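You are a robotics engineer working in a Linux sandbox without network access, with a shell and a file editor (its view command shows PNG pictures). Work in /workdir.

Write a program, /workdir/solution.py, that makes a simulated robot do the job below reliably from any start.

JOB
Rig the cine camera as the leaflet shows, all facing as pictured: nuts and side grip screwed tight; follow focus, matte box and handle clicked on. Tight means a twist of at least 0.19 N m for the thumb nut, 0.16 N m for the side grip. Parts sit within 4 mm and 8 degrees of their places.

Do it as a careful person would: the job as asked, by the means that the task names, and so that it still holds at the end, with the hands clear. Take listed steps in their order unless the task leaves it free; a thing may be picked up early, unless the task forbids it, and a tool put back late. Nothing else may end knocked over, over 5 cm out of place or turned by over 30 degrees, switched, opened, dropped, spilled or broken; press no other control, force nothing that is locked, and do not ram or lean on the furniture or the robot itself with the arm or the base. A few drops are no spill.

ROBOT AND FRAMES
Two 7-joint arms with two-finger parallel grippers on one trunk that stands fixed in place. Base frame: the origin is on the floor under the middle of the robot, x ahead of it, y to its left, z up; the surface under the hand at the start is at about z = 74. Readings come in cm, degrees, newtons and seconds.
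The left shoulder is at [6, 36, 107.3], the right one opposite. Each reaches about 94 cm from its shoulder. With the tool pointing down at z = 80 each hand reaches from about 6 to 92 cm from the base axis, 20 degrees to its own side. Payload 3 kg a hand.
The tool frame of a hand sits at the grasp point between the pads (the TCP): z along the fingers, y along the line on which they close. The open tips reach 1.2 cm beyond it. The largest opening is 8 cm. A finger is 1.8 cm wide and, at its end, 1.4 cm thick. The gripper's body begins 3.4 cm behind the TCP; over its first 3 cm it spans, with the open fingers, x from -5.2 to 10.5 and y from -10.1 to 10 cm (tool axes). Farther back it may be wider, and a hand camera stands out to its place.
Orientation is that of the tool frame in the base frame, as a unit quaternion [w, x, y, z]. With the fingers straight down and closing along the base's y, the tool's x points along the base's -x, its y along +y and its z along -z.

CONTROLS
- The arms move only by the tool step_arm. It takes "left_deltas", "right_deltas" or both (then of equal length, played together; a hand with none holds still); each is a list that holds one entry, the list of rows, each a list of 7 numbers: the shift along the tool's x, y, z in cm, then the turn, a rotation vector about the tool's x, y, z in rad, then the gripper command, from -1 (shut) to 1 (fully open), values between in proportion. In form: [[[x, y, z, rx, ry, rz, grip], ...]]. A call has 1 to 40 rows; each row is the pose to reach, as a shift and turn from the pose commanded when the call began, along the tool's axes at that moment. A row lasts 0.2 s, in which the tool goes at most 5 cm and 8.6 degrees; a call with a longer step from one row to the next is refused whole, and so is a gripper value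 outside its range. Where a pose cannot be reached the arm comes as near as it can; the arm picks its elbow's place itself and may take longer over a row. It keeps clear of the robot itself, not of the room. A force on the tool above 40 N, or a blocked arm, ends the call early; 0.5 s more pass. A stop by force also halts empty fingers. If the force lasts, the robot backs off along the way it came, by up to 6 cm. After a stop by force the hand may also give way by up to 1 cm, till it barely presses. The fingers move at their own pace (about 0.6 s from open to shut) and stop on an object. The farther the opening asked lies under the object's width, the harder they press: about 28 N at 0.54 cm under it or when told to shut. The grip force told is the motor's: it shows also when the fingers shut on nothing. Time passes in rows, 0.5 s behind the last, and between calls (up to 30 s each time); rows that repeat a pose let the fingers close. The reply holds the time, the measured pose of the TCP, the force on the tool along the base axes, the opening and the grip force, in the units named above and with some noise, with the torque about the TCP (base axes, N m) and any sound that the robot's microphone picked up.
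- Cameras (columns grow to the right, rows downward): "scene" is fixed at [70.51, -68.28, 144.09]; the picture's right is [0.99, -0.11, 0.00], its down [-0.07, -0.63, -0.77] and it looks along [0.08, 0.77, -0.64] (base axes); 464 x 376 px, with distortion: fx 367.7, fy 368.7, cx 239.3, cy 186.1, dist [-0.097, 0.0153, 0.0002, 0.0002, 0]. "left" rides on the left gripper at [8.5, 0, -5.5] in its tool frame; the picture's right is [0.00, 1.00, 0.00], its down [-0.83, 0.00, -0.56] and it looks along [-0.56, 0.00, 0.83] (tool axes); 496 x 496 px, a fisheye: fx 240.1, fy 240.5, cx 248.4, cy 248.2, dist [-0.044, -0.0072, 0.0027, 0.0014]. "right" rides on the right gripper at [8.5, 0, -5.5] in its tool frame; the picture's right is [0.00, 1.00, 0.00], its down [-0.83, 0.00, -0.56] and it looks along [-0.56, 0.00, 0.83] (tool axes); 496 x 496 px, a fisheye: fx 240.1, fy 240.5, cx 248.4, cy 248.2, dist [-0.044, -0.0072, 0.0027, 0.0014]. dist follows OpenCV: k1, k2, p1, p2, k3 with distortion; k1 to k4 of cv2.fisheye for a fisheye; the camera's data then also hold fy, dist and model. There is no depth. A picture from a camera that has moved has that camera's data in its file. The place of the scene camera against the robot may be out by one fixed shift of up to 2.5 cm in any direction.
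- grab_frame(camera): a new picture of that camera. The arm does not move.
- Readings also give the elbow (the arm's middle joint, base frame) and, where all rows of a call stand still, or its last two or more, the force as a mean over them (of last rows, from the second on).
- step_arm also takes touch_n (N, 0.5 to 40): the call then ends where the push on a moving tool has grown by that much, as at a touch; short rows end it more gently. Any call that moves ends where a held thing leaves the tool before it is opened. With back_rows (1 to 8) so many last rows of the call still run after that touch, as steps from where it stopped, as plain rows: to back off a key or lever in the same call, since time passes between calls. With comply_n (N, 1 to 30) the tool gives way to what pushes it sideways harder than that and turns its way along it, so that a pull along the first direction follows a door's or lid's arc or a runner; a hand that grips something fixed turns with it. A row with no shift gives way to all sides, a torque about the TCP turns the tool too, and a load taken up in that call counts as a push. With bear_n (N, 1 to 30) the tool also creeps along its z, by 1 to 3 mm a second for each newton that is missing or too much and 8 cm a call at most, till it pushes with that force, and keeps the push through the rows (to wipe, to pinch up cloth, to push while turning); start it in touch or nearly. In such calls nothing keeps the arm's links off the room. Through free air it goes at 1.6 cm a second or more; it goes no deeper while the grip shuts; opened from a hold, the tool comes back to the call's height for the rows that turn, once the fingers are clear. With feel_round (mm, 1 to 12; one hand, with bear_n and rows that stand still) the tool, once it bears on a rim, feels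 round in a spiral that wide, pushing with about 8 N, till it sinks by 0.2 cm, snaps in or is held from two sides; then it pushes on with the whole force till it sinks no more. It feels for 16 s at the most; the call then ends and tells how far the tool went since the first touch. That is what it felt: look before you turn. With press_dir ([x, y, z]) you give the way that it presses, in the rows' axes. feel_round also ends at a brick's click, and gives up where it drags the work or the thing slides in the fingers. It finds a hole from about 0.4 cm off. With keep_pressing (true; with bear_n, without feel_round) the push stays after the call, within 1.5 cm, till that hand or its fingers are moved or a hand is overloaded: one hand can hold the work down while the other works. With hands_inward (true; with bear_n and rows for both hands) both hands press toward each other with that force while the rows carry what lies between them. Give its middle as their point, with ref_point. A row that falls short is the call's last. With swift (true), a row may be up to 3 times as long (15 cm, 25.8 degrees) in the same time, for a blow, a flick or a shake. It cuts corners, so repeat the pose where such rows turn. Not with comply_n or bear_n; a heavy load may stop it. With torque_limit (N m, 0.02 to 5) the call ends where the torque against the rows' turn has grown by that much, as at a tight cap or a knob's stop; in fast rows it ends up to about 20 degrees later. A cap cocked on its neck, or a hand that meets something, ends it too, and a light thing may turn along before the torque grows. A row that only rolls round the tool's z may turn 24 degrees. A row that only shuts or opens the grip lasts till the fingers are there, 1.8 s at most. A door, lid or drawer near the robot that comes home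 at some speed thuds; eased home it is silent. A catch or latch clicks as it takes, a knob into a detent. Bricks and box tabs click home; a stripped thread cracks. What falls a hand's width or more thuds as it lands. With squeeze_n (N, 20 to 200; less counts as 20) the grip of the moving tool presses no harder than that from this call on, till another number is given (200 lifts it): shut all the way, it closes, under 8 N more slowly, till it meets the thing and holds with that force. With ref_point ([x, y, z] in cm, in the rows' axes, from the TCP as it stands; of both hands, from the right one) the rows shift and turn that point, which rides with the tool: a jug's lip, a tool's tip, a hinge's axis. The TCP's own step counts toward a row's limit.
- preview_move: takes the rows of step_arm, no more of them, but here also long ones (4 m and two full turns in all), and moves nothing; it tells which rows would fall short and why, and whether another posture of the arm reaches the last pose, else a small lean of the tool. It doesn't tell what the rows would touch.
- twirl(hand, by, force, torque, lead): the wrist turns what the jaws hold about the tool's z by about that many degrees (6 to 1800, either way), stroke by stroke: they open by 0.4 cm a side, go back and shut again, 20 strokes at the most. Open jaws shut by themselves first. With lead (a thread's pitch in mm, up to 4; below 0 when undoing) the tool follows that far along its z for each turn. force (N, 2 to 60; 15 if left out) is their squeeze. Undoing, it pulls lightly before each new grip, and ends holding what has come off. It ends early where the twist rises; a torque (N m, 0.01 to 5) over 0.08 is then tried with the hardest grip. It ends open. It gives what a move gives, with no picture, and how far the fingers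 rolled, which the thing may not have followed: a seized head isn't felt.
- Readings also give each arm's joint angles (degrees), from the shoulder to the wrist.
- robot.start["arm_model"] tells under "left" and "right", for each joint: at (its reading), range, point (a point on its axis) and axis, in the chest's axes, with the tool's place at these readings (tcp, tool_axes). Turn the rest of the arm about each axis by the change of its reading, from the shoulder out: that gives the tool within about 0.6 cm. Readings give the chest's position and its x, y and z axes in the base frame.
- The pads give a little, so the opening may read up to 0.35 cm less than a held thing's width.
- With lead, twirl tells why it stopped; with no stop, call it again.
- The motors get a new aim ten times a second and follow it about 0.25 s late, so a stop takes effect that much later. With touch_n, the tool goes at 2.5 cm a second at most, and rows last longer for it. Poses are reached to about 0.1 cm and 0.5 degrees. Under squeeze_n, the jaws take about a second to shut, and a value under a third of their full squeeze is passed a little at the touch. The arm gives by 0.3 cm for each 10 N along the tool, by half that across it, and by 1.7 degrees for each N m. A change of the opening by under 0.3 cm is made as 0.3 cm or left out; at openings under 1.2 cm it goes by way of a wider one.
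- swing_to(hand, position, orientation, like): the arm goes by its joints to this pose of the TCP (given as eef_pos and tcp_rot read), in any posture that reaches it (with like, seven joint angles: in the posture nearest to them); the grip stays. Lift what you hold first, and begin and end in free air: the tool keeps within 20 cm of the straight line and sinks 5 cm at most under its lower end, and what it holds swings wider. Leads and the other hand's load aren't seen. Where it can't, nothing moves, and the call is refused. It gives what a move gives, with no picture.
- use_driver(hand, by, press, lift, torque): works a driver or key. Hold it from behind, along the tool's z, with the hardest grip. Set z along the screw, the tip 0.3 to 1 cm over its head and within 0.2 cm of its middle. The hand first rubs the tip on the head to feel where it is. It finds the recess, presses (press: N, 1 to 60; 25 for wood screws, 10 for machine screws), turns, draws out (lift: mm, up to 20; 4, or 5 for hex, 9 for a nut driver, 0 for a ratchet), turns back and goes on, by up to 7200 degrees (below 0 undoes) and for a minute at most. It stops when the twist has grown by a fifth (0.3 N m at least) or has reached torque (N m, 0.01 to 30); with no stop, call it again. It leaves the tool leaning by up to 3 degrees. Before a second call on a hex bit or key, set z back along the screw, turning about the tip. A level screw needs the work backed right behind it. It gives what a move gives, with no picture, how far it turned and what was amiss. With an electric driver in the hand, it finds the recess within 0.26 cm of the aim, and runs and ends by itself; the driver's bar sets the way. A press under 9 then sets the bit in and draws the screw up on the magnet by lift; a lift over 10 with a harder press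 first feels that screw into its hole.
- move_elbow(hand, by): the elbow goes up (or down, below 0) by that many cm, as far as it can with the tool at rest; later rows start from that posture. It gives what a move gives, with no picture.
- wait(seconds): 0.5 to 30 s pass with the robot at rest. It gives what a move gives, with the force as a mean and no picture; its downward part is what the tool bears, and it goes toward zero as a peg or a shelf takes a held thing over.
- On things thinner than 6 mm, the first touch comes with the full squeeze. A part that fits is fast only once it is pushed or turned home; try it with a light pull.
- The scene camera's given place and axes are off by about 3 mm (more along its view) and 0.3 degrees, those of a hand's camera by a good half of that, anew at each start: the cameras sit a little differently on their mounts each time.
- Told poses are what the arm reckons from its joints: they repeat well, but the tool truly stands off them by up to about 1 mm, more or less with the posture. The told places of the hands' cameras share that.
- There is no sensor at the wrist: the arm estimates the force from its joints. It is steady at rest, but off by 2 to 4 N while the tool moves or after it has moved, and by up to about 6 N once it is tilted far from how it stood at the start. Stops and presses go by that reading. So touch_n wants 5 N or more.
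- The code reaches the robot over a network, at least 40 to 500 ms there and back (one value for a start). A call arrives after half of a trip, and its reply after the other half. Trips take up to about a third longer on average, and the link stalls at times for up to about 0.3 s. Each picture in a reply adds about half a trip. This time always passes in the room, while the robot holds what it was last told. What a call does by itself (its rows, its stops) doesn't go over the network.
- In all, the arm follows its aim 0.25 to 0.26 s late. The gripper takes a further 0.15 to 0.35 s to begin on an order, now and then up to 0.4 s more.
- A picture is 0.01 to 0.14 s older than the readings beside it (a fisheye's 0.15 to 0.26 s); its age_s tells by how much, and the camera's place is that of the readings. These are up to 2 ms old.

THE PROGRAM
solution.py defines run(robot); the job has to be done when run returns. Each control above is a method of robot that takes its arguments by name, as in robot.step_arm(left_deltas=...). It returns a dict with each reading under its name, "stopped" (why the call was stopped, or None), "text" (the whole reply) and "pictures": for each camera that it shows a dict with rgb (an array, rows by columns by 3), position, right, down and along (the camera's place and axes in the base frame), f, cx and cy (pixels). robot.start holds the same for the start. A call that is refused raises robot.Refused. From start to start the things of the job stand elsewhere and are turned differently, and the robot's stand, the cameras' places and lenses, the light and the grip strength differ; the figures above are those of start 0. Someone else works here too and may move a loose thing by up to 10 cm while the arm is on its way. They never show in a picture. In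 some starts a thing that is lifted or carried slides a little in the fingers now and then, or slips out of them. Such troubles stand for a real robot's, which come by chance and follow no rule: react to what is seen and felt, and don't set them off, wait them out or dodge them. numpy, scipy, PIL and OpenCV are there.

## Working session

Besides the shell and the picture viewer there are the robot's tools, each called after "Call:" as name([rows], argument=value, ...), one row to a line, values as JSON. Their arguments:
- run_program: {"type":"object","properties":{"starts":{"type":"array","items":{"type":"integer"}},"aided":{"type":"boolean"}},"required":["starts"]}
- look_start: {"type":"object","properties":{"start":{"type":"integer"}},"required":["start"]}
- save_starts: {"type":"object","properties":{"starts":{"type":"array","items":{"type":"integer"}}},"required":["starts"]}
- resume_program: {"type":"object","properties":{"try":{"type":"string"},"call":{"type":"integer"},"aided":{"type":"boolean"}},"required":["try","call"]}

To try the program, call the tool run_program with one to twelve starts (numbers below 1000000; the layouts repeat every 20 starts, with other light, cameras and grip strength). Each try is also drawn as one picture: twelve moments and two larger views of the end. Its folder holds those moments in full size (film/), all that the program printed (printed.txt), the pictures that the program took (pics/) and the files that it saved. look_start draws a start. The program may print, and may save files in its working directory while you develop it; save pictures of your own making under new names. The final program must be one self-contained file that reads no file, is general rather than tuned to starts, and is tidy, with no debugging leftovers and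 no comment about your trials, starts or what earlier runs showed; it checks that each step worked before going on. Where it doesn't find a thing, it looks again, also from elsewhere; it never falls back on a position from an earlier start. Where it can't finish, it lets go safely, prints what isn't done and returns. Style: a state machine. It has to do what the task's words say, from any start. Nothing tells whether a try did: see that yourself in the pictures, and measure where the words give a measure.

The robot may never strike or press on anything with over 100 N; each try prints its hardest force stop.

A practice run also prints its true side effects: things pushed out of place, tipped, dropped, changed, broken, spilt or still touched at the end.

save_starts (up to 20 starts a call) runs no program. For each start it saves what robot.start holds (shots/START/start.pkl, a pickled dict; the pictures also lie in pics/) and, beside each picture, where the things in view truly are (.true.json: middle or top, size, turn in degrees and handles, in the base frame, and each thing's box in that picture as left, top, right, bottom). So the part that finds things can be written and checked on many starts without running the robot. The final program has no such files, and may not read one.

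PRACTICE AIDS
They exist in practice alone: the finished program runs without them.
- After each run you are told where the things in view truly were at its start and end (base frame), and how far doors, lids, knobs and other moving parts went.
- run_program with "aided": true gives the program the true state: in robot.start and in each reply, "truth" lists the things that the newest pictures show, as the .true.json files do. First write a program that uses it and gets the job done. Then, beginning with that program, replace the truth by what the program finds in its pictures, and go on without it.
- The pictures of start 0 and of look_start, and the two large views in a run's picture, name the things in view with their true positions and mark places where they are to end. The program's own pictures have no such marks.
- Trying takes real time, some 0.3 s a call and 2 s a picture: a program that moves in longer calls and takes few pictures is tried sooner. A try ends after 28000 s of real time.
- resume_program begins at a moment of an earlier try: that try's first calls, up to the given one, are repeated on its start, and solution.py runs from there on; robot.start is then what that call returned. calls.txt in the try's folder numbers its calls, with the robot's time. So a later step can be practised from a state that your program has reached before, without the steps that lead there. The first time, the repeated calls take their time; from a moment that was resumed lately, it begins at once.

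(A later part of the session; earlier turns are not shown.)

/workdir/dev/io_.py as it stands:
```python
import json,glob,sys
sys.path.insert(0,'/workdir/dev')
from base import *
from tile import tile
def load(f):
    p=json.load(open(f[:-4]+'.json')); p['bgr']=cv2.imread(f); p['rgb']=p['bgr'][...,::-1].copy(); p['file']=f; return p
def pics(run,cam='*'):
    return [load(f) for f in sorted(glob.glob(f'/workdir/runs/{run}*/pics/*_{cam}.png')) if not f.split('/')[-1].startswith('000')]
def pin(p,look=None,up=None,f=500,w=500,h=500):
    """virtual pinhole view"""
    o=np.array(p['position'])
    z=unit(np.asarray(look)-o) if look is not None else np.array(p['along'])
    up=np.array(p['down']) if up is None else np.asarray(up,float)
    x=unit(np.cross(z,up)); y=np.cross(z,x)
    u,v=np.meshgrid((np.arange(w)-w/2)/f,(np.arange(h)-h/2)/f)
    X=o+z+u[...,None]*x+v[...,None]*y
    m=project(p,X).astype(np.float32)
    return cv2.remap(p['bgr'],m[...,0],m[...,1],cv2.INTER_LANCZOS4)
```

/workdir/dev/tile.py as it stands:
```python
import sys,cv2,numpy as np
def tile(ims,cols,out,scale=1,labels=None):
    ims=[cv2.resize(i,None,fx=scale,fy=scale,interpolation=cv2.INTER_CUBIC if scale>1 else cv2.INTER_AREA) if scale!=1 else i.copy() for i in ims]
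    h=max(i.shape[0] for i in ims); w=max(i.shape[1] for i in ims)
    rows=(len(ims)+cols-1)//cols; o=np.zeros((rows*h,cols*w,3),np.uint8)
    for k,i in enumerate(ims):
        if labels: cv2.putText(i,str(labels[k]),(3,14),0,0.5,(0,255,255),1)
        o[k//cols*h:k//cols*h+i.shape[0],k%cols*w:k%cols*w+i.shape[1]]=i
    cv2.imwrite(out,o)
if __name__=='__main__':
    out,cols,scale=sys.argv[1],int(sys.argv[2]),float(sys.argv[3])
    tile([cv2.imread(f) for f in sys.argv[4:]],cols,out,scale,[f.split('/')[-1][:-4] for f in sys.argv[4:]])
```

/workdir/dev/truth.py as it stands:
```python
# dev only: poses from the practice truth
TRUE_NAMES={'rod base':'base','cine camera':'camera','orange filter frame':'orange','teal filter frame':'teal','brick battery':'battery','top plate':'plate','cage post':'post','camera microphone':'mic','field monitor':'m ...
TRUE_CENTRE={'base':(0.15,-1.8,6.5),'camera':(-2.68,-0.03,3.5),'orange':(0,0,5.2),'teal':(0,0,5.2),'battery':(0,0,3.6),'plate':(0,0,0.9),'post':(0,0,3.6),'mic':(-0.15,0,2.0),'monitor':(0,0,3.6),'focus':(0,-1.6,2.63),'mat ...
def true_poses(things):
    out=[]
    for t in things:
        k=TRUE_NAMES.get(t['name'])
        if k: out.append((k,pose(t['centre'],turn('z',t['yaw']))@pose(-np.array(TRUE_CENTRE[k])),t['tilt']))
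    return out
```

```bash
cd /workdir; cat src/40_find.py; cat dev/rv.py; cat dev/sv.py
```

```text
# ---------------------------------------------------------------- finding things on the table

class Grid:
    """Square cells over a level rectangle."""

    def __init__(self, low, high, size):
        self.low, self.size = np.array(low, float), size
        self.cells = np.stack(np.meshgrid(*(np.arange(a, b, size) for a, b in zip(low, high)), indexing="ij"), -1)
        self.shape = self.cells.shape[:2]

    def points(self, z):
        return np.dstack([self.cells, np.full(self.shape, z)])

    def index(self, points):
        at = np.round((points[..., :2] - self.low) / self.size).astype(int)
        return tuple(np.moveaxis(np.clip(at, 0, np.array(self.shape) - 1), -1, 0))

    def footprint(self, bodies, margin=0.0):
        covered = np.zeros(self.shape, np.uint8)
        for shape, place in bodies:
            for solid in shape.solids:
                at = np.round((apply(place, solid.corners)[:, 1::-1] - self.low[::-1]) / self.size).astype(np.int32)
                cv2.fillConvexPoly(covered, cv2.convexHull(at), 1)
        return distance_transform_edt(covered == 0) * self.size <= margin if bodies else covered > 0


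def disc(radius):
    return cv2.getStructuringElement(cv2.MORPH_ELLIPSE, (2 * radius + 1,) * 2)


def opened(mask, radius):
    return cv2.morphologyEx(mask.astype(np.uint8), cv2.MORPH_OPEN, disc(radius)) > 0


def closed(mask, radius):
    return ~opened(~mask, radius)


def largest(mask):
    _, labels, stats, _ = cv2.connectedComponentsWithStats(mask.astype(np.uint8))
    areas = stats[:, cv2.CC_STAT_AREA]
    return mask & (areas[labels] >= areas[1:].max(initial=0))


class Ground:
    """A map of the table: its two trays of parts, where it is bare, and how high the leaflet may stand."""

    def __init__(self, views, bodies):
        self.grid = grid = Grid((20, -80), (115, 80), 0.7)
        light, red, blue, rough = self.mosaic(views, bodies)
        covered = grid.footprint(bodies, 2.5)
        grey = covered | (np.abs(light + 0.35) < 0.22)
        self.rims = [(TRAY_RIM, place) for place in self.find_trays(views, bodies, rough, grey)]
        floors = [(TRAY_FLOOR, place) for _, place in self.rims]
        self.in_tray, near_tray = grid.footprint(floors), grid.footprint(floors, 0.8)
        pale = (np.abs(light) < 0.35) & (np.abs(red) < 0.15) & (np.abs(blue) < 0.15)
        plain = (pale & (rough < 0.02)) | covered
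        joined = largest(opened(plain | grid.footprint(floors, 3), 3))
        bare = closed(opened(joined & plain & ~near_tray, 3), 2) & ~near_tray
        self.top = binary_fill_holes(closed(opened(pale, 2) | self.in_tray, 14))
        paper = (cv2.blur(rough, (5, 5)) > 0.015) & (cv2.blur(light, (7, 7)) > -0.25) & (red < 0.1)
        paper = closed(largest(opened(paper & ~bare & ~near_tray, 4)), 12)
        self.tall = np.clip(1.7 * (distance_transform_edt(paper) * grid.size - 1), 0, 27)
        self.inland = (distance_transform_edt(self.top) * grid.size > 2.5) & (self.tall < 5)
        self.room = distance_transform_edt(bare & ~paper) * grid.size

    def mosaic(self, views, bodies):
        """Each cell's tones and roughness, over the views that show it."""
        cells = self.grid.points(TABLE + 0.4)
        total, weight = np.zeros(self.grid.shape + (4,)), np.zeros(self.grid.shape + (1,))
        for view in views:
            rays, pixels = unit(cells - view.place[:3, 3]), view.project(cells)
            hidden = cast(view.bodies + bodies, view.place[:3, 3], rays.reshape(-1, 3))[1].reshape(self.grid.shape) >= 0
            worth = rays[..., 2] ** 4 * view.shows(pixels, 10) * (cv2.dilate(hidden.astype(np.uint8), disc(1)) == 0)
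            tones = view.tones(cv2.GaussianBlur(view.rgb, (0, 0), 1.3))
            rough = cv2.blur(np.hypot(*np.gradient(tones[..., 0])), (3, 3))
            total += worth[..., None] * view.sample(np.dstack([tones, rough]), pixels)
            weight += worth[..., None]
        return np.moveaxis(np.where(weight > 0, total / (weight + 1e-9), (-1, 0, 0, 0)), -1, 0)

    def find_trays(self, views, bodies, rough, grey):
        """The places of the two trays: a rough line round a grey floor."""
        stencil = Grid((-21, -21), (21.1, 21.1), self.grid.size)
        yaws, votes = np.arange(-90, 90, 2), []
        for yaw in yaws:
            out = (np.abs(stencil.cells @ turn("z", yaw)[:2, :2]) - TRAY_FLOOR.high[:2] + 0.2).max(-1)
            ridge = np.exp(-(out / 0.6) ** 2) - 0.25 * np.exp(-(out / 2.0) ** 2)
            floor = cv2.filter2D(1.0 * grey, -1, (out < 0) / (out < 0).sum(), borderType=cv2.BORDER_CONSTANT)
            votes.append(cv2.filter2D(np.minimum(rough, 0.05), -1, ridge) * floor ** 2)
        votes = np.array(votes)
        for _ in range(2):
            k, i, j = np.unravel_index(votes.argmax(), votes.shape)
            guess = pose((*self.grid.cells[i, j], TABLE), turn("z", yaws[k]))
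            votes[:, np.linalg.norm(self.grid.cells - guess[:2, 3], axis=-1) < 35] = 0
            yield Fit(TRAY_RIM, guess, views, np.array([0.3, 0.3, 0.01, 0.01, 0.01, 1]), bodies).place

    def headroom(self, bodies):
        """How far the bodies stay above the leaflet."""
        points = np.vstack([apply(place, shape.wire) for shape, place in bodies])
        tall = self.tall[self.grid.index(points)]
        return np.min((points[:, 2] - TABLE - tall)[tall > 0], initial=np.inf)

    def level(self, point):
        """The height of what lies under a point: the table, or a tray's floor."""
        return TABLE + 0.4 * self.in_tray[self.grid.index(point)]

    def margin(self, points):
        """How far the points lie inside the bare part of the table."""
        return self.room[self.grid.index(points)].min(-1)


def nearest_views(views, point):
    seeing = [view for view in views if view.sees(point)]
    return sorted(seeing, key=lambda view: np.linalg.norm(view.place[:3, 3] - point))[:4]


def pattern(kind, place):
    """What a part at that place shows from above, as points with their paint or their edge's bearing."""
    key, shape = place.tobytes(), kind.shape
    if key not in kind.patterns:
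        random = np.random.default_rng(0)
        inner = [random.dirichlet(np.full(len(solid.corners), 0.2), 6 + int(12 * solid.radius)) @ solid.corners
                 for solid in shape.solids]
        inner = apply(place, np.vstack(inner))
        eyes = [turn("z", bearing) @ (16, 0, 35) for bearing in range(0, 360, 45)]
        seen = np.array([cast([(shape, place)], eye, unit(inner - eye))[4] for eye in eyes])
        steady = {paint: random.permutation(inner[(seen == paint).sum(0) >= 7]) for paint in range(WOOD + 1)}
        spots = {paint: points[:int(2 * np.sqrt(len(points)))] for paint, points in steady.items() if len(points) > 3}
        above = View({"position": (0, 0, 200), "right": (1, 0, 0), "down": (0, -1, 0), "along": (0, 0, -1),
                      "f": 2400, "cx": 0, "cy": 0, "dist": np.zeros(4), "rgb": 0})
        outline = Outline(above, shape, place, [], 50)
        bearings = np.degrees(np.arctan2(-outline.normals[:, 1], outline.normals[:, 0]))
        kind.patterns[key] = spots, np.c_[apply(place, outline.points), bearings]
    return kind.patterns[key]


class Search:
    """Looks for parts that rest on the table, by letting paints and edges vote."""
    CELL, PAD, TRIES = 0.5, 32, 10

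    def __init__(self, views, ground, bodies, low=(30, -68), high=(98, 68)):
        self.views, self.ground, self.grid = views, ground, Grid(low, high, self.CELL)
        self.layers, self.pictures = {}, []
        self.on_table = ground.inland[ground.grid.index(self.grid.cells)]
        for view in views:
            soft = cv2.GaussianBlur(view.rgb, (0, 0), 1.2)[::2, ::2]
            pixels = 2.0 * np.indices(soft.shape[:2])[::-1].transpose(1, 2, 0)
            rays = view.rays(pixels[::2, ::2])
            depth = cast(view.bodies + bodies, view.place[:3, 3], rays.reshape(-1, 3))[0].reshape(rays.shape[:2])
            depth = cv2.resize(cv2.erode(np.minimum(depth, 200), np.ones((3, 3))), soft.shape[1::-1])
            depth = np.float32(depth * view.shows(pixels, 4))
            tones = view.tones(soft)
            likeness = [np.float32(1 / (1 + (mismatch(tones, paint, 0.7) / 5) ** 2)) for paint in range(WOOD + 1)]
            light = view.tones(cv2.blur(view.rgb, (3, 3)))[..., 0]
            specks = cv2.erode(light, disc(5) - np.pad(disc(4), 1)) - light
            likeness[HOLE] = np.float32(np.clip(cv2.dilate(specks, disc(4))[::2, ::2] / 0.5, 0, 1))
            self.pictures.append((depth, np.sqrt(soft / view.white + 0.03), likeness))

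    def layer(self, level):
        """For one height: each paint's likeness, then the edges at four bearings, over all views."""
        if level not in self.layers:
            cells = self.grid.points(TABLE + 0.2 + level * self.CELL)
            total, weight = np.zeros((WOOD + 5,) + self.grid.shape, np.float32), 1e-7
            for view, (depth, root, likeness) in zip(self.views, self.pictures):
                pixels, sight = view.project(cells) / 2, cells - view.place[:3, 3]
                far = np.linalg.norm(sight, axis=-1)
                worth = (view.sample(depth, pixels) > far - 2) * (20 * sight[..., 2] / far ** 2) ** 2
                flat = view.sample(root, pixels)
                dx, dy = cv2.Sobel(flat, -1, 0, 1) / 4, cv2.Sobel(flat, -1, 1, 0) / 4
                slopes = [np.linalg.norm(d, axis=-1) for d in (dx, (dx + dy) * 0.71, dy, (dy - dx) * 0.71)]
                edges = [np.clip((slopes[k] - 0.5 * slopes[k - 2] - 0.02) / 0.16, 0, 1) for k in range(4)]
                total += worth * np.array([view.sample(image, pixels) for image in likeness] + edges)
                weight = weight + worth
            self.layers[level] = np.pad(np.float32(total / weight), [(0, 0)] + [(self.PAD, self.PAD)] * 2)
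        return self.layers[level]

    def steps(self, points):
        return np.round(points / self.CELL).astype(int) + (self.PAD, self.PAD, 0)

    def levels(self, points):
        """For each cell, the level on which a body with these points comes to rest."""
        return np.zeros(self.grid.shape, int)

    def tally(self, points, channels, levels):
        """For each cell, the mean of what the points meet when they are laid round it."""
        total = np.zeros(self.grid.shape, np.float32)
        for (i, j, level), channel in zip(self.steps(points), channels):
            total += self.layer(level)[channel, i:i + total.shape[0], j:j + total.shape[1]]
        return total / len(points)

    def guesses(self, kind, rest, weights):
        """The best-voted poses of a part that lies in the given way, each with its vote."""
        spots, edges = pattern(kind, rest)
        wire = apply(rest, kind.shape.wire[::1 + len(kind.shape.wire) // 60])
        round_part = not kind.fold and abs(rest[2, 2]) > 0.98
        yaws = [0] if round_part else np.arange(0, 360, np.clip(45 / np.abs(edges[:, :2]).max(), 4, 12))
        best = np.zeros((3,) + self.grid.shape)
        for yaw in yaws:
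            spin = turn("z", yaw).T
            levels, bearings = self.levels(wire @ spin), np.round((edges[:, 3] + yaw) / 45).astype(int) % 4
            votes = weights * self.tally(edges[:, :3] @ spin, WOOD + 1 + bearings, levels)
            for paint, points in spots.items():
                votes *= (0.05 + self.tally(points @ spin, [paint] * len(points), levels)) ** (1.5 / len(spots))
            better = votes > best[0]
            best[0, better], best[1, better], best[2, better] = votes[better], yaw, levels[better]
        for _ in range(6):
            cell = np.unravel_index(best[0].argmax(), self.grid.shape)
            at, (vote, yaw, level) = self.grid.cells[cell], best[:, cell[0], cell[1]]
            yield vote, pose((*at, TABLE + 0.2 + level * self.CELL), turn("z", yaw)) @ rest
            best[0, np.linalg.norm(self.grid.cells - at, axis=-1) < 0.4 * kind.shape.radius + 0.5] = 0

    def weights(self, others):
        return np.where(self.on_table & ~self.grid.footprint(others), 1, 0.3)

    def fits(self, kind, rests, others):
        """Fits from the best guesses for a part that lies in one of these ways."""
        weights = self.weights(others)
        guesses = [guess for rest in rests for guess in self.guesses(kind, rest, weights)]
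        guesses.sort(key=lambda guess: -guess[0])
        fits = [fit for vote, guess in guesses[:self.TRIES] if vote > 0.5 * guesses[0][0]
                for fit in self.tried(kind, guess, others)]
        for fit in fits:
            apart = clearance([(kind.shape, fit.place)], others, 0) > -0.3
            on_table = self.on_table[self.grid.index(apply(fit.place, kind.shape.centre))]
            corners = apply(fit.place, kind.shape.corners)
            sunk = self.ground.level(corners).min() - corners[:, 2].min()
            fit.merit *= np.interp(sunk, (0.33, 0.5), (1, 0.65)) if apart and on_table else 0.4
        return fits

    def tried(self, kind, guess, others):
        """Fits from a guess and from its half turns."""
        shape = kind.shape
        views = nearest_views(self.views, apply(guess, shape.centre))
        if len(views) < 2:
            return []
        rock = 7 if kind.perch or tilt(guess) > 5 or guess[2, 3] > TABLE + 1 else 2
        spread = np.array([0.4, 0.4, 0.3, rock, rock, 5])
        fit = Fit(shape, guess, views, spread, others)
        turned = [Fit(shape, place, views, spread, others) for place in kind.lookalikes(fit.place) if fit.score > 0.25]
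        return [each.judge(views, others) for each in [fit] + turned]


class Rummage(Search):
    """Looks round one spot for a part that has fallen, and may lie anyhow on whatever is there."""
    TRIES = 30

    def __init__(self, views, ground, bodies, spot):
        super().__init__(views, ground, bodies, spot[:2] - 16, spot[:2] + 16)
        self.volume = np.array([self.layer(level) for level in range(72)])
        eye = np.r_[spot[:2], 1e4]
        rays = unit(self.grid.points(TABLE) - eye)
        depth = cast(bodies + ground.rims, eye, rays.reshape(-1, 3))[0].reshape(self.grid.shape)
        self.relief = np.pad(np.maximum(eye[2] + depth * rays[..., 2] - TABLE - 0.2, 0), self.PAD)
        self.cells = np.tensordot((self.relief.shape[1], 1), np.indices(self.grid.shape), 1)

    def levels(self, points):
        i, j, _ = self.steps(points).T
        under = self.relief.take(self.cells + (i * self.relief.shape[1] + j)[:, None, None]) - points[:, 2, None, None]
        return np.clip(np.round(under.max(0) / self.CELL), 0, 42).astype(int)

    def tally(self, points, channels, levels):
        i, j, level = self.steps(points).T
        offsets = np.ravel_multi_index((level, channels, i, j), self.volume.shape)
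        return self.volume.take(self.cells + levels * self.volume[0].size + offsets[:, None, None]).mean(0)

    def weights(self, others):
        return np.where(self.on_table, 1, 0.3)
from lib import *
import glob
def rdir(r): return glob.glob(f'/workdir/runs/{r}')[0] if '_' in r else glob.glob(f'/workdir/runs/*_start{r}')[-1]
def rdir(r): return sorted(glob.glob(f'/workdir/runs/{r}' if '_' in r else f'/workdir/runs/*_start{r}'))[-1]
def load(r,k):
    d=pickle.load(open(f'{rdir(r)}/view{k:03d}.pkl','rb')); v=View.__new__(View)
    v.rgb=d['rgb'].astype(np.float32)
    for a in('place','tool','focal','middle','dist','white'): setattr(v,a,d[a])
    v.hands=[b for t,o in d['hands'] for b in gripper(t,o)]; P=leaflet()
    for p,T,m in zip(P,d['parts'],d['mounted']): p.place,p.mounted=T,m
    v.held=None; v.bodies=list(v.hands)
    if d['hold']:
        i,T,side=d['hold']; P[i].place=d['hands'][side=='right'][0]@T; v.held=P[i]; v.bodies.append(P[i].body)
    v.parts=P; v.truth=d['truth']; v.d=d; return v
def raw(v,g=.7): return views.gam(v.rgb[...,::-1].astype(np.uint8),g)
if __name__=='__main__':
    ims=[]; span=float(sys.argv[1]); dots=int(sys.argv[2])
    for a in sys.argv[3:]:
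        r,ks=a.split(':')
        for k in ks.split(','):
            v=load(r,int(k)); c=apply(v.tool,(0,0,2.5 if v.held else 7))
            if span==0: ims.append(raw(v)); continue
            ims.append(overlay(v,[p.body for p in v.parts if p.place is not None and np.linalg.norm(p.place[:3,3]-c)<25]*bool(dots),c,span,520,others=v.hands))
    tile(ims,3,'v/a.png')
from lib import *
class FakeLink:
    def __init__(s,S): s.reading=S
def survey(n):
    L=pickle.load(open(f'runs/018_start{n}/log.pkl','rb')); lk=FakeLink(L[0][1]); H={s:Hand(lk,s) for s in('left','right')}; vs=[]; th=[]
    for side,r,g in L[1:]:
        lk.reading=r; v=H[side].view(g['pictures'][side]); v.bodies=sum((gripper(h.tool,h.opening) for h in H.values()),[]); v.balance([]); vs.append(v)
        for t in g['truth']:
            t=dict(t); t.pop('box',None)
            if not any(t['name']==u['name'] and np.abs(np.array(t['centre'])-u['centre']).max()<.3 for u in th): th.append(t)
    for h in H.values(): h.calibrate(vs)
    return vs,th
STARTS=[20,22,23,24,28,29,30,32,33,35,38,39]

KINDS=dict(base=BASE,camera=CAMERA,orange=ORANGE_FILTER,teal=TEAL_FILTER,battery=BATTERY,post=POST,grip=GRIP,handle=HANDLE,matte=MATTE,focus=FOCUS,monitor=MONITOR,mic=MIC,nut=NUT,plate=PLATE)
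```

```bash
cd /workdir; cat src/80_job.py
```

```text
# ---------------------------------------------------------------- the state machine

STATIONS = [[((50, 38), 0), ((68, 38), 0), ((68, 12), 0), ((50, 12), 0)],
            [((44, 54), 0), ((62, 52), 40), ((58, 28), -60), ((72, 24), 0), ((62, 2), 0), ((44, 4), -30)]]


class Job:
    """Each state is a method that does its step, checks it and returns the next state."""

    def __init__(self, robot):
        self.link = Link(robot)
        self.scene = Scene(self.link)
        self.planner = Planner(self.scene)
        self.part, self.move = self.scene.base, None
        self.misses, self.lost = 0, False

    def run(self):
        state = self.survey
        while state:
            try:
                state = state()
            except Trouble as trouble:
                print(f"{self.part.name}: {trouble}")
                self.part.setbacks += 1
                if state == self.grasp:
                    self.part.blamed.append(self.move.pinch)
                self.lost = isinstance(trouble, Lost)
                state = self.recover if self.part.setbacks <= 8 else None
        self.finish()

    # Motions and checks that several states share.

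    def go(self, hand, poses, **options):
        """Play the poses; a stop, a shortfall or a lost load is trouble."""
        reply = hand.play(poses, **options)
        self.check_hold()
        if reply["stopped"] or gap_between(hand.tool, poses[-1])[0] > 1.0:
            raise Trouble(f"the {hand.side} hand was held up: {reply['stopped'] or 'it fell short'}")

    def travel(self, hand, end):
        """Send the other hand home, and bring this one over everything to `end`."""
        self.go_home(self.scene.other(hand))
        legs = (self.scene.holds(hand) or not hand.wound_up()) and self.planner.route(hand, end)
        if not legs:
            self.go_home(hand)
            legs = self.planner.route(hand, end)
        self.go_along(hand, legs)

    def go_home(self, hand):
        if hand.wound_up() or gap_between(hand.tool, hand.home)[0] > 3:
            legs = self.planner.route(hand, hand.home)
            if self.scene.holds(hand) or legs and not hand.wound_up():
                self.go_along(hand, legs)
            else:
                hand.swing_home()

    def go_along(self, hand, legs):
        if not legs:
            raise Trouble(f"the {hand.side} hand finds no way")
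        across, down = legs
        if len(down) > 3:
            self.go(hand, across)
            self.go(hand, down, touch_n=12)
        else:
            self.go(hand, across + down)
        hand.trim()

    def look_from(self, hand, tool):
        """A view from that pose, or from as much higher as the rig asks."""
        scene = self.scene
        hanging = lowest(gripper(tool, 8) + scene.load(hand, tool))
        top = max((apply(place, shape.corners)[:, 2].max() for shape, place in scene.bodies()), default=0)
        self.travel(hand, shifted(tool, max(0, top + 3 - hanging) * UP))
        return scene.look(hand)

    def look_round(self, spot):
        """Views of one spot from several sides."""
        hand = self.scene.hands[int(spot[1] < 0)]
        tools = [pose((*spot[:2], 99), turn("z", hand.sign * yaw) @ DOWN) @ pose((4, 0, 0)) for yaw in (70, -50, -150)]
        return [self.look_from(hand, tool) for tool in tools if hand.reaches(backed(tool, -STANDOFF))]

    def check_hold(self):
        hold = self.scene.hold
        if hold and not hold.firm():
            self.scene.hold = None
            if hold.part is not self.scene.base:
                hold.part.place = hold.where()
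                hold.part.lose()
            raise Trouble("it slipped out of the fingers")

    def open_hand(self, opening):
        hold = self.scene.hold
        self.scene.put(hold.part, hold.where())
        self.scene.hold = None
        hold.hand.open_to(opening)

    def close_hand(self):
        pinch, hand = self.move.pinch, self.move.hand
        opening = hand.asked
        hand.open_to(8 if pinch.inside else 0)
        if abs(hand.opening - pinch.width) > 0.5:
            hand.open_to(opening)
            raise Trouble("the fingers didn't close on it")

    def draw_back(self, hand):
        near, far = backed(hand.aim, 1.5), backed(hand.aim, STANDOFF)
        self.go(hand, between(hand.aim, near, 0, 0.75) + between(near, far, 0, 2) + [far])

    def let_go(self, opening):
        self.open_hand(opening)
        self.draw_back(self.move.hand)

    def lower(self):
        """Put what is held straight down on whatever is under it."""
        if self.scene.hold:
            hand = self.scene.hold.hand
            drop = lowest(self.scene.load(hand, hand.tool) + gripper(hand.tool, hand.opening)) - TABLE + 1
            hand.play(between(hand.aim, shifted(hand.aim, -drop * UP), 0, 0.25),
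                      touch_n=22 if self.part is self.scene.base else 7)
            self.let_go(self.move.parting)

    def divert(self):
        """Make a free spot of the table the held part's goal."""
        move, kind = copy.copy(self.move), self.part.kind
        rest = np.argmax([place[2, :3] @ self.scene.hold.where()[2, :3] for place in kind.rests])
        if next(self.planner.placings(self.part, move, rest), None) is not None:
            self.move = move

    def offset(self):
        """Where the held part is, seen from its goal."""
        return (inverse(self.move.goal) @ self.scene.hold.where())[:3, 3]

    def seated(self):
        """Whether the held part is down on its seat, or on the start of its thread."""
        part = self.part
        x, y, z = self.offset()
        return np.hypot(x, y) < 0.7 and z < part.thread + min(0.5, 0.55 * (part.entry - part.thread))

    def sprung(self):
        """Whether the catch of the part, or of what it sits on, was heard to spring open."""
        return self.link.catch == "pop" and (self.part.clicks or self.part.host.clicks)

    def sink(self):
        """Lower the held part till it touches, slowly where it meets its host and where it comes to sit."""
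        part, hand = self.part, self.move.hand
        heights = [self.offset()[2]]
        while heights[-1] > part.thread - 0.45:
            heights.append(heights[-1] - (0.5 if part.thread + 0.9 < heights[-1] < part.entry - 0.3 else 0.15))
        hand.play([shifted(hand.aim, (height - heights[0]) * self.move.goal[:3, 2]) for height in heights], touch_n=7)

    def over_goal(self, height):
        return self.scene.hold.tool_for(self.move.goal @ pose((0, 0, height)))

    # The states.

    def survey(self):
        """Look over the whole table, from other stations after a miss, and find all things."""
        scene, part, views = self.scene, self.part, []
        for hand in scene.hands:
            for (x, y), yaw in STATIONS[self.misses % len(STATIONS)]:
                views.append(self.look_from(hand, pose((x, hand.sign * y, 103), turn("z", hand.sign * yaw) @ DOWN)))
        if part.place is None and part.last is not None:
            views += self.look_round(part.spot(part.last))
        if scene.ground is None:
            for hand in scene.hands:
                hand.calibrate(views)
        self.misses += 1
        scene.take_stock(views, part)
        if part.place is None:
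            raise Trouble("it isn't to be seen")
        self.misses -= 1
        if scene.hold:
            return self.bring
        scene.check_rig(views)
        return None if all(part.mounted for part in scene.parts) else self.choose

    def choose(self):
        """Go on with the leaflet's next part; after the last one, look the rig over."""
        part = self.part = next((part for part in self.scene.parts if not part.mounted), self.part)
        if part.mounted or part.place is None:
            return self.survey
        if part.fastened and part.sits(part.place):
            part.place, part.mounted = part.seat_near(part.place), True
            return self.choose
        return self.plan

    def plan(self):
        part, planner = self.part, self.planner
        if part is self.scene.base:
            goal = planner.base_goal() if part.setbacks < 5 else None
            self.move = None if goal is None else planner.base_move(goal)
            if self.move is None:
                part.mounted = True
                return self.choose
        else:
            self.move = planner.mounting(part, part.place) or planner.parking(part)
            if self.move is None:
                self.part, self.move = planner.clearing(part)
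            if self.move is None:
                part.doubt()
                raise Trouble("no hand can take it as it lies")
        return self.approach

    def approach(self):
        """Stand the open hand off the part and make sure of the part's place."""
        part, move, hand = self.part, self.move, self.move.hand
        planned = part.place
        hand.open_to(move.opening)
        self.travel(hand, backed(planned @ move.grip, STANDOFF))
        if not self.scene.refit_loose(part, [self.scene.look(hand)]):
            if part is not self.scene.base:
                part.doubt()
            raise Trouble("it is no longer where it was seen")
        part.place = min((part.place @ twin for twin in part.kind.twins()),
                         key=lambda place: gap_between(place, planned)[1])
        distance, angle = gap_between(planned, part.place)
        return self.plan if distance > 1.2 or angle > 20 else self.grasp

    def grasp(self):
        part, move, hand = self.part, self.move, self.move.hand
        tool = part.place @ move.grip
        self.go(hand, between(hand.aim, backed(tool, STANDOFF - 1)))
        near = backed(tool, 1)
        hand.play(between(hand.aim, near, 0, 0.5) + between(near, tool, 0, 0.25) + [tool], touch_n=7)
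        if gap_between(hand.tool, tool)[0] > 0.4:
            raise Trouble("the fingers met something on the way to it")
        self.close_hand()
        self.scene.hold = Hold(hand, part)
        if move.path:
            return self.shift_base
        if not self.sprung():
            self.link.catch = None
        if move.mounts and (part.clicks or part.winding or self.sprung()) and self.seated():
            return self.fasten
        part.fastened, part.wound = False, 0
        self.go(hand, between(hand.aim, shifted(hand.aim, 2.4 * UP), 0, 0.5), touch_n=20)
        return self.bring

    def shift_base(self):
        """Carry the base just over the trays' rims, or drag it, and see where it has come to stand."""
        move, hand, hold = self.move, self.move.hand, self.scene.hold
        lift = 2.3 * UP * move.pinch.inside
        self.go(hand, between(hand.aim, shifted(hand.aim, lift), 0, 0.4)
                + [shifted(hold.tool_for(place), lift) for place in move.path])
        self.go(hand, between(hand.aim, hold.tool_for(move.goal), 0, 0.4) + [hold.tool_for(move.goal)])
        self.let_go(move.parting)
        if not self.scene.refit_rig([self.scene.look(hand)], 0.8):
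            raise Trouble("it isn't where it was set down")
        return self.choose

    def bring(self):
        return self.align if self.move.mounts else self.set_down

    def set_down(self):
        """Put the part on a free spot of the table, to take it anew."""
        scene, move, hand = self.scene, self.move, self.move.hand
        self.travel(hand, shifted(scene.hold.tool_for(move.goal), 5 * UP))
        scene.refit_held([scene.look(hand)])
        tool = scene.hold.tool_for(move.goal)
        self.go(hand, between(hand.aim, shifted(tool, 1.5 * UP), None, 1.0))
        hand.play(between(hand.aim, shifted(tool, -0.6 * UP), 0, 0.15), touch_n=6)
        self.check_hold()
        self.let_go(move.parting)
        self.part.place = self.part.kind.tidied(self.part.place)
        if not scene.refit_loose(self.part, [scene.look(hand)]):
            raise Trouble("it didn't stay where it was set down")
        self.part.parkings += 1
        if self.part.parkings > 4:
            raise Trouble("it still can't be mounted from where it lies")
        return self.choose

    def align(self):
        """Hover over the seat and look, till the part hangs right above it."""
        scene, part, move, hand = self.scene, self.part, self.move, self.move.hand
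        views = []
        for attempt in range(5):
            move.goal = part.seat_near(move.goal)
            hover = self.over_goal(part.entry + (0.6 if attempt else 3.5))
            if attempt:
                self.go(hand, between(hand.aim, hover, None, 0.5) + [hover], touch_n=8)
                hand.trim()
            else:
                self.travel(hand, hover)
            views = views[-1:] + [scene.look(hand)]
            if not scene.refit_rig(views, 0.15 if attempt else 0.4):
                raise Lost("the rig is no longer where it was seen")
            if part.host is not scene.base:
                fit = scene.fit(part.host, part.host.place, views, (0.08, 0.08, 0.05, 0.4, 0.4, 0.8))
                part.host.place = fit.place if fit.merit > FAINT else part.host.place
            scene.refit_held(views)
            move.goal = part.seat_near(move.goal)
            distance, angle = gap_between(hand.tool, self.over_goal(part.entry + 0.6))
            if attempt and distance < 0.4 and angle < 2.5:
                return self.insert
        raise Trouble("it doesn't come to hang over its seat")

    def insert(self):
        """Lower the part onto its seat, anew where it rubs; where it stays on a rim, feel for the way in."""
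        part, hand = self.part, self.move.hand
        hand.settle(self.over_goal(part.entry + 0.35))
        for attempt in range(7):
            if attempt < 2 or self.offset()[2] < part.entry - 0.6:
                self.sink()
            elif attempt == 2:
                down = -hand.aim[:3, :3].T @ self.move.goal[:3, 2]
                hand.play([hand.aim] * 2, feel_round=4, bear_n=12, press_dir=down.tolist())
            self.check_hold()
            if self.seated() and (attempt or self.offset()[2] < part.thread + 0.28):
                return self.fasten
        raise Trouble("it doesn't go onto its seat")

    def fasten(self):
        """Screw or click the part on; a catch under it that has sprung open is pushed home too."""
        if self.part.winding:
            return self.screw
        return self.click if self.part.clicks or self.sprung() else self.release

    def click(self):
        """Push the part home till its catch is heard, or holds against a light pull."""
        hand = self.move.hand
        rest = hand.tool
        for depth in (1.15, 1.6):
            if self.link.catch != "snap":
                hand.play(between(hand.aim, shifted(rest, -depth * UP), 0, 0.15), touch_n=30)
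                hand.play(between(hand.aim, shifted(rest, -0.1 * UP), 0, 0.5))
                self.check_hold()
        if self.part.clicks and self.link.catch != "snap":
            rest = hand.tool
            if not hand.play(between(hand.aim, shifted(rest, 0.8 * UP), 0, 0.1), touch_n=9)["stopped"]:
                raise Trouble("it didn't click")
            hand.settle(rest)
            self.link.catch = "snap"
        return self.release

    def screw(self):
        """Turn the part down its thread stroke by stroke, then on in short strokes till two in a row find it tight."""
        part, move, hand = self.part, self.move, self.move.hand
        wide = move.pinch.width + 0.9
        self.open_hand(wide)
        tool = pose(apply(move.goal, move.pinch.centre) - 0.15 * UP, turn("z", heading(hand.tool) + 180) @ DOWN)
        axis, half = self.planner.stroke(hand, part, tool, wide)
        tight = 0
        while tight < 2:
            if part.wound > part.winding + 540:
                part.wound = part.winding
                raise Trouble("it doesn't come tight")
            sweep = np.clip(part.winding - part.wound, 45, 2 * half)
            hand.roll(axis, -half, 22)
            self.close_hand()
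            if part.wound >= part.winding:
                stopped = hand.roll(axis, 18 - half, 3, torque_limit=part.torque + 0.04)["stopped"]
                tight = tight + 1 if stopped else 0
            hand.roll(backed(axis, -part.thread * sweep / part.winding), sweep - half, 16 if sweep > 45 else 7)
            hand.open_to(wide)
            part.wound += sweep
        return self.release

    def release(self):
        """Let go, and see that the part sits at its seat."""
        scene, part, hand = self.scene, self.part, self.move.hand
        if scene.hold:
            self.open_hand(self.move.parting)
        part.place, part.fastened = self.move.goal, True
        self.draw_back(hand)
        if self.sprung():
            part.fastened = False
            raise Trouble("a catch has sprung open")
        views = [scene.look(hand)]
        scene.refit_rig(views, 0.2)
        fit = scene.at_seat(part, views)
        if fit.merit < FAINT or not part.sits(fit.place):
            part.lose()
            raise Trouble("it isn't seen at its seat")
        part.place, part.mounted = part.seat_near(part.place), True
        return self.choose

    def recover(self):
        """After trouble: get the hand clear, then try again with what it holds, or see anew where everything is."""
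        scene, part, hold = self.scene, self.part, self.scene.hold
        hand = self.move.hand if self.move else None
        if hold and part is scene.base:
            self.lower()
        elif hold:
            if hand.play(between(hand.aim, shifted(hand.aim, 2.5 * UP), 0, 0.25), touch_n=12)["stopped"]:
                self.check_hold()
                self.lower()
        elif hand and hand.aim[2, 3] < 100 and hand.arm.follow([backed(hand.aim, 4)], hand.joints):
            hand.play(between(hand.aim, backed(hand.aim, 4), 0, 0.8))
        if self.lost or not scene.hold:
            return self.survey
        hold.tries += 1
        if hold.tries > 2 and part.kind.stands(0):
            self.divert()
        return self.bring

    def finish(self):
        """Put down what is held, take both hands clear and tell what is left to do."""
        steps = [self.divert, self.set_down] if self.scene.hold and self.part is not self.scene.base else []
        steps += [self.lower] + [functools.partial(self.go_home, hand) for hand in self.scene.hands]
        for step in steps:
            try:
                step()
            except Trouble as trouble:
                print(trouble)
        left = [part.name for part in self.scene.parts[1:] if not part.mounted]
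        print("Not done: " + ", ".join(left) if left else "The camera is rigged.")


def run(robot):
    Job(robot).run()
```

```bash
cd /workdir; export OMP_NUM_THREADS=1 OPENBLAS_NUM_THREADS=1; cat runs/031_start41/log.txt | cut -c1-200 | head -60; python3 dev/rv.py 0 0 031_start41:0,2,4,5,6,7
```

```text
SURVEY: rod base t0 cpu0
   #1 t2 r n8  -> [45.98, -47.03, 105.99] w8.00 F[-1, 0, -2] G0 Tz-0.13 yaw180 J-13,-22,-2,144,-1,59,-14 
   #2 t6 l n13  -> [50.02, 37.96, 102.98] w8.00 F[0, -2, 1] G0 Tz0.01 yaw-180 J14,-16,-17,142,-6,54,2 
   #3 view 0 left
   #4 t9 l n9  -> [68.02, 37.95, 102.94] w8.00 F[0, 0, 2] G0 Tz0.14 yaw-180 J14,15,-17,106,5,60,-5 
   #5 view 1 left
   #6 t12 l n11  -> [68.01, 11.93, 102.96] w8.00 F[0, -1, 1] G0 Tz0.09 yaw-180 J30,23,-10,94,4,64,19 
   #7 view 2 left
   #8 t15 l n9  -> [50.0, 12.0, 102.97] w8.00 F[0, -2, 1] G0 Tz0.13 yaw-180 J35,-5,-7,131,-1,54,29 
   #9 view 3 left
   #10 t19 l n13  -> [46.03, 46.97, 105.96] w8.00 F[1, -1, 1] G0 Tz-0.01 yaw-180 J18,-26,-31,143,-15,60,-3 
   #11 t21 r n8  -> [49.94, -38.02, 102.96] w8.00 F[0, -1, 0] G0 Tz-0.11 yaw180 J-8,-16,5,142,2,53,-4 
   #12 view 4 right
   #13 t24 r n9  -> [68.0, -38.05, 102.96] w8.00 F[-1, 0, -1] G0 Tz0.00 yaw180 J-7,14,5,106,-2,60,-1 
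   #14 view 5 right
   #15 t28 r n11  -> [68.01, -12.05, 102.99] w8.00 F[-1, 0, -1] G0 Tz0.00 yaw180 J10,23,13,94,-5,64,24 
   #16 view 6 right
   #17 t31 r n9  -> [49.99, -12.02, 102.94] w8.00 F[0, 1, -1] G0 Tz0.04 yaw180 J12,-5,16,131,2,54,27 
   #18 view 7 right
     stock rod base [54.4, -7.9, 73.9]/-28/0, follow focus [52.1, 18.0, 74.4]/-90/0, side grip [52.5, -31.6, 74.4]/0/0, cage post [57.6, -29.3, 74.3]/0/0, cage post [57.4, -34.3, 74.3]/0/0, cine camer
PLAN rod base right p0 MOVE lean 0/0 op 4.3/4.3 goal [53.6 -7.2 74. ] -90 x [2.4 0.  5.2] w5.2
APPROACH: rod base t31 cpu46
   #19 t63 r n1  -> [50.01, -12.02, 102.95] w4.41 F[0, 1, -1] G0 Tz0.03 yaw180 J12,-5,16,131,2,54,27 
   #20 t66 r n11  -> [56.6, -9.05, 88.25] w4.41 F[0, 0, 0] G0 Tz-0.07 yaw-118 J11,21,17,122,-10,38,-28 
   #21 t67 r n5 {'touch_n': 12} -> [56.62, -9.09, 86.28] w4.41 F[0, 0, 0] G0 Tz-0.06 yaw-118 J11,23,17,122,-11,36,-27 
   #22 view 8 right
     refit_rig rod base 0.51*0.61 moved [0.02, 0.0, 0.1] [-0.0, -0.0, 0.0] ERR [0.03, 0.0, -0.04] yaw -0.7 tilt 0.0/0.0
GRASP: rod base t67 cpu46
   #23 t69 r n1  -> [56.6, -9.09, 85.35] w4.41 F[0, 0, 0] G0 Tz-0.01 yaw-118 J12,24,16,122,-12,35,-26 
   #24 t73 r n16 {'touch_n': 7} -> [56.63, -9.08, 79.38] w4.41 F[0, 1, 0] G0 Tz0.06 yaw-118 J14,32,14,121,-15,29,-24 
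   #25 t79 r n1  -> [56.56, -9.05, 79.37] w5.26 F[-3, 1, 1] G0 Tz-0.01 yaw-118 J14,32,14,121,-15,29,-24 
SHIFT_BASE: rod base t79 cpu46
   #26 t83 r n17  -> [53.67, -9.64, 81.09] w5.26 F[1, -1, -19] G0 Tz-0.05 yaw180 J25,25,4,128,-3,27,31 
   #27 t85 r n7  -> [53.66, -9.59, 79.39] w5.26 F[1, 0, -4] G0 Tz-0.03 yaw-180 J26,28,3,127,-4,25,32 
   #28 t87 r n1  -> [53.59, -9.61, 79.43] w4.39 F[0, 0, -1] G0 Tz-0.09 yaw-180 J26,28,3,127,-4,25,32 
   #29 t89 r n7  -> [53.64, -9.58, 86.46] w4.39 F[0, 0, -2] G0 Tz-0.09 yaw-180 J25,18,4,128,-2,33,31 
   #30 view 9 right
     refit_rig rod base 0.64*0.79 moved [-0.05, 0.04, 0.01] [-0.0, 0.1, -0.1] ERR [0.11, 0.0, -0.01] yaw 0.1 tilt 0.1/0.0
PLAN follow focus right p1 MOVE lean 0/0 op 7.2/7.2 goal [ 70.6 -17.   74. ] -90 y [ 0.  -5.1  3.9] w5.2
APPROACH: follow focus t89 cpu50
   #31 t94 r n1  -> [53.59, -9.6, 86.45] w7.18 F[0, 0, -2] G0 Tz-0.09 yaw-180 J25,18,4,128,-2,33,31 
   #32 t98 r n15  -> [46.97, 18.01, 87.28] w7.18 F[-1, -1, -1] G0 Tz-0.08 yaw-90 J34,38,22,96,-18,49,-26 
   #33 t100 r n5 {'touch_n': 12} -> [46.95, 18.01, 85.34] w7.18 F[0, -1, 0] G0 Tz-0.09 yaw-90 J34,40,22,96,-19,47,-26 
   #34 view 10 right
     fit follow focus 0.69*0.83 moved [0.04, -0.02, -0.08] [0.1, -0.1, -0.3] ERR [0.01, 0.0, -0.05] yaw 0.3 tilt 0.2/0.0
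GRASP: follow focus t100 cpu50
   #35 t101 r n1  -> [46.95, 18.04, 84.25] w7.18 F[0, 0, -1] G0 Tz-0.18 yaw-90 J34,41,21,96,-19,46,-25 
   #36 t105 r n15 {'touch_n': 7} -> [47.0, 18.03, 78.29] w7.18 F[-1, 0, 1] G0 Tz-0.12 yaw-90 J36,48,19,94,-21,41,-24 
   #37 t107 r n1  -> [46.98, 18.03, 78.28] w5.15 F[-1, 0, 1] G38 Tz-0.10 yaw-91 J36,48,19,94,-21,41,-24 
   #38 t109 r n5 {'touch_n': 20} -> [47.0, 18.0, 80.6] w5.15 F[0, -1, -4] G38 Tz-0.08 yaw-91 J35,45,20,95,-20,43,-24 
SET_DOWN: follow focus t109 cpu50
   #39 t114 r n20  -> [65.46, -17.08, 92.64] w5.15 F[0, 0, -2] G38 Tz-0.08 yaw-90 J1,24,18,110,-9,48,-66 
   #40 t118 r n21 {'touch_n': 12} -> [65.44, -16.98, 83.01] w5.15 F[1, -1, -2] G38 Tz-0.07 yaw-90 J3,34,15,110,-13,38,-64 
   #41 view 11 right
     refit_held follow focus 0.41*0.00 0.41*0.00 0.40*0.00 0.08*0.00 moved [0.01, 0.04, 0.01] [0.3, -0.1, -0.2] ERR [-0.02, 0.06, -0.02] yaw -0.4 tilt 0.3/0.0
   #42 t121 r n4  -> [65.4, -17.07, 79.47] w5.15 F[0, -1, -2] G38 Tz-0.02 yaw-90 J4,38,14,109,-15,35,-63 
   #43 t125 r n14 {'touch_n': 6} -> [65.5, -17.09, 77.89] w5.15 F[0, 0, -1] G38 Tz0.00 yaw-90 J5,40,13,108,-16,34,-62 stopped in row 14 (right hand): the force on the tool changed by as much as was as
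   #44 t126 r n1  -> [65.51, -17.09, 77.89] w7.24 F[0, 0, -1] G0 Tz0.00 yaw-90 J5,40,13,108,-16,34,-62 
   #45 t128 r n7  -> [65.45, -17.01, 84.91] w7.24 F[0, 0, -1] G0 Tz0.02 yaw-90 J3,32,16,110,-13,40,-64 
   #46 view 12 right
```

View /workdir/v/a.png

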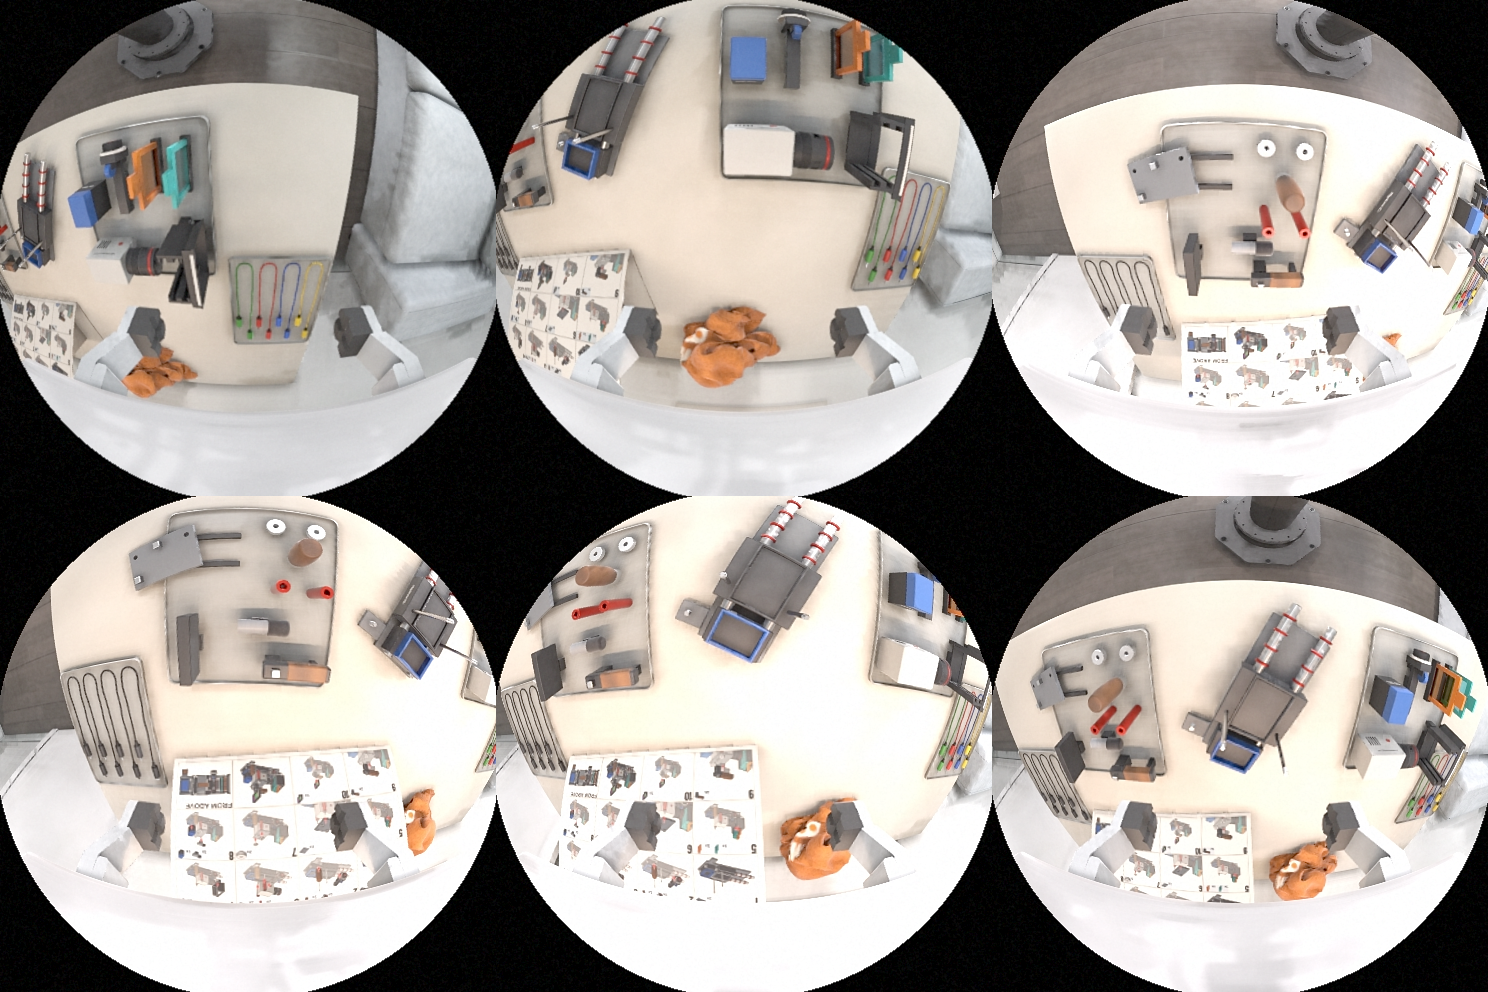

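```bash
cd /workdir; export OMP_NUM_THREADS=1 OPENBLAS_NUM_THREADS=1; cat runs/031_start41/log.txt | cut -c1-220 | sed -n 60,400p | grep -v "^   #[0-9]* t" | head -60; python3 dev/rv.py 0 0 031_start41:10,11,12,13,20,21; cat dev/lib.py
```

```text
   #46 view 12 right
     fit follow focus 0.46*0.48 moved [0.03, -0.0, -0.08] [0.0, -0.2, 0.2] ERR [-0.04, -0.05, -0.05] yaw 0.1 tilt 0.2/0.0
follow focus: it didn't stay where it was set down
RECOVER: follow focus t128 cpu51
SURVEY: follow focus t131 cpu51
   #50 view 13 left
   #52 view 14 left
   #54 view 15 left
   #56 view 16 left
   #59 view 17 right
   #61 view 18 right
   #63 view 19 right
   #65 view 20 right
     stock follow focus [70.7, -17.1, 73.9]/-90/0, side grip [52.5, -31.6, 74.4]/0/0, cage post [57.6, -29.3, 74.4]/0/0, cage post [57.4, -34.3, 74.3]/0/0, cine camera [65.0, 13.5, 74.3]/-90/0, matte box [63.1, 28.8, 74.
PLAN follow focus right p1 MOVE lean 0/0 op 7.2/7.2 goal [ 70.6 -17.   74. ] -90 y [ 0.  -5.1  3.9] w5.2
APPROACH: follow focus t162 cpu65
   #69 view 21 right
     fit follow focus 0.47*0.52 moved [0.01, 0.06, -0.09] [0.1, -0.2, -0.4] ERR [-0.04, -0.08, -0.07] yaw 0.0 tilt 0.2/0.0
follow focus: it is no longer where it was seen
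RECOVER: follow focus t183 cpu66
SURVEY: follow focus t185 cpu66
   #73 view 22 left
   #75 view 23 left
   #77 view 24 left
   #79 view 25 left
   #82 view 26 right
   #86 view 27 right
   #89 view 28 right
   #91 view 29 right
   #93 view 30 right
   #95 view 31 right
   #97 view 32 right
     stock follow focus None, side grip [52.5, -31.6, 74.4]/0/0, cage post [57.5, -29.2, 74.3]/0/0, cage post [57.4, -34.2, 74.3]/0/0, cine camera [65.0, 13.5, 74.3]/-90/0, matte box [63.1, 28.8, 74.4]/-91/0, teal filter
follow focus: it isn't to be seen
RECOVER: follow focus t237 cpu131
SURVEY: follow focus t269 cpu131
   #102 view 33 left
   #105 view 34 left
   #107 view 35 left
   #109 view 36 left
   #111 view 37 left
   #113 view 38 left
   #116 view 39 right
   #118 view 40 right
   #120 view 41 right
   #122 view 42 right
   #124 view 43 right
   #126 view 44 right
   #128 view 45 right
   #130 view 46 right
   #132 view 47 right
     stock follow focus None, side grip [52.4, -31.5, 74.2]/0/0, cage post [57.6, -29.2, 74.3]/0/0, cage post [57.4, -34.2, 74.3]/0/0, cine camera [65.0, 13.5, 74.3]/-91/0, matte box [63.2, 28.8, 74.3]/-91/0, teal filter
follow focus: it isn't to be seen
RECOVER: follow focus t336 cpu206
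SURVEY: follow focus t368 cpu206
   #136 view 48 left
   #138 view 49 left
   #140 view 50 left
   #142 view 51 left
   #145 view 52 right
import glob,json,sys,pickle,time
sys.path.insert(0,'/workdir/dev')
import io_, views
from tile import tile
for _f in sorted(glob.glob('/workdir/src/*.py')):
    exec(compile(open(_f).read(),_f,'exec'))
def overlay(v,bodies,c,span,w=450,g=0.6,others=(),col=(0,255,0)):
    p=dict(position=v.place[:3,3],right=v.place[:3,0],down=v.place[:3,1],along=v.place[:3,2],f=v.focal[0],fy=v.focal[1],cx=v.middle[0],cy=v.middle[1],dist=v.dist,model='fisheye',bgr=np.clip(v.rgb[...,::-1],0,255).astype(np.uint8))
    im,q=views.vcam(p,c,span,w); im=views.gam(im,g)
    for i,(s,T) in enumerate(bodies):
        o=Outline(v,s,T,[b for j,b in enumerate(bodies) if j!=i]+list(others),most=1500)
        for u in io_.project(q,apply(T,o.points)):
            if np.abs(u).max()<2000: cv2.circle(im,(int(u[0]*8),int(u[1]*8)),6,col,-1,cv2.LINE_AA,3)
    return im
exec(open('/workdir/dev/truth.py').read())
def truth_of(i):
    th=[]
    for c in ['scene','left','right']:
        for t in json.load(open(f'/workdir/shots/{i}/pics/000_{c}.true.json'))['things']:
            t.pop('box',None)
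            if t not in th: th.append(t)
    return true_poses(th)
SH=dict(base=rod_base(),focus=follow_focus(),camera=cine_camera(),matte=matte_box(),orange=filter_frame(ORANGE),teal=filter_frame(TEAL),battery=battery(),plate=top_plate(),post=cage_post(),nut=thumb_nut(),grip=side_grip(),mic=microphone(),handle=top_handle(),monitor=field_monitor())
SH={k:Shape(v) for k,v in SH.items()}
```

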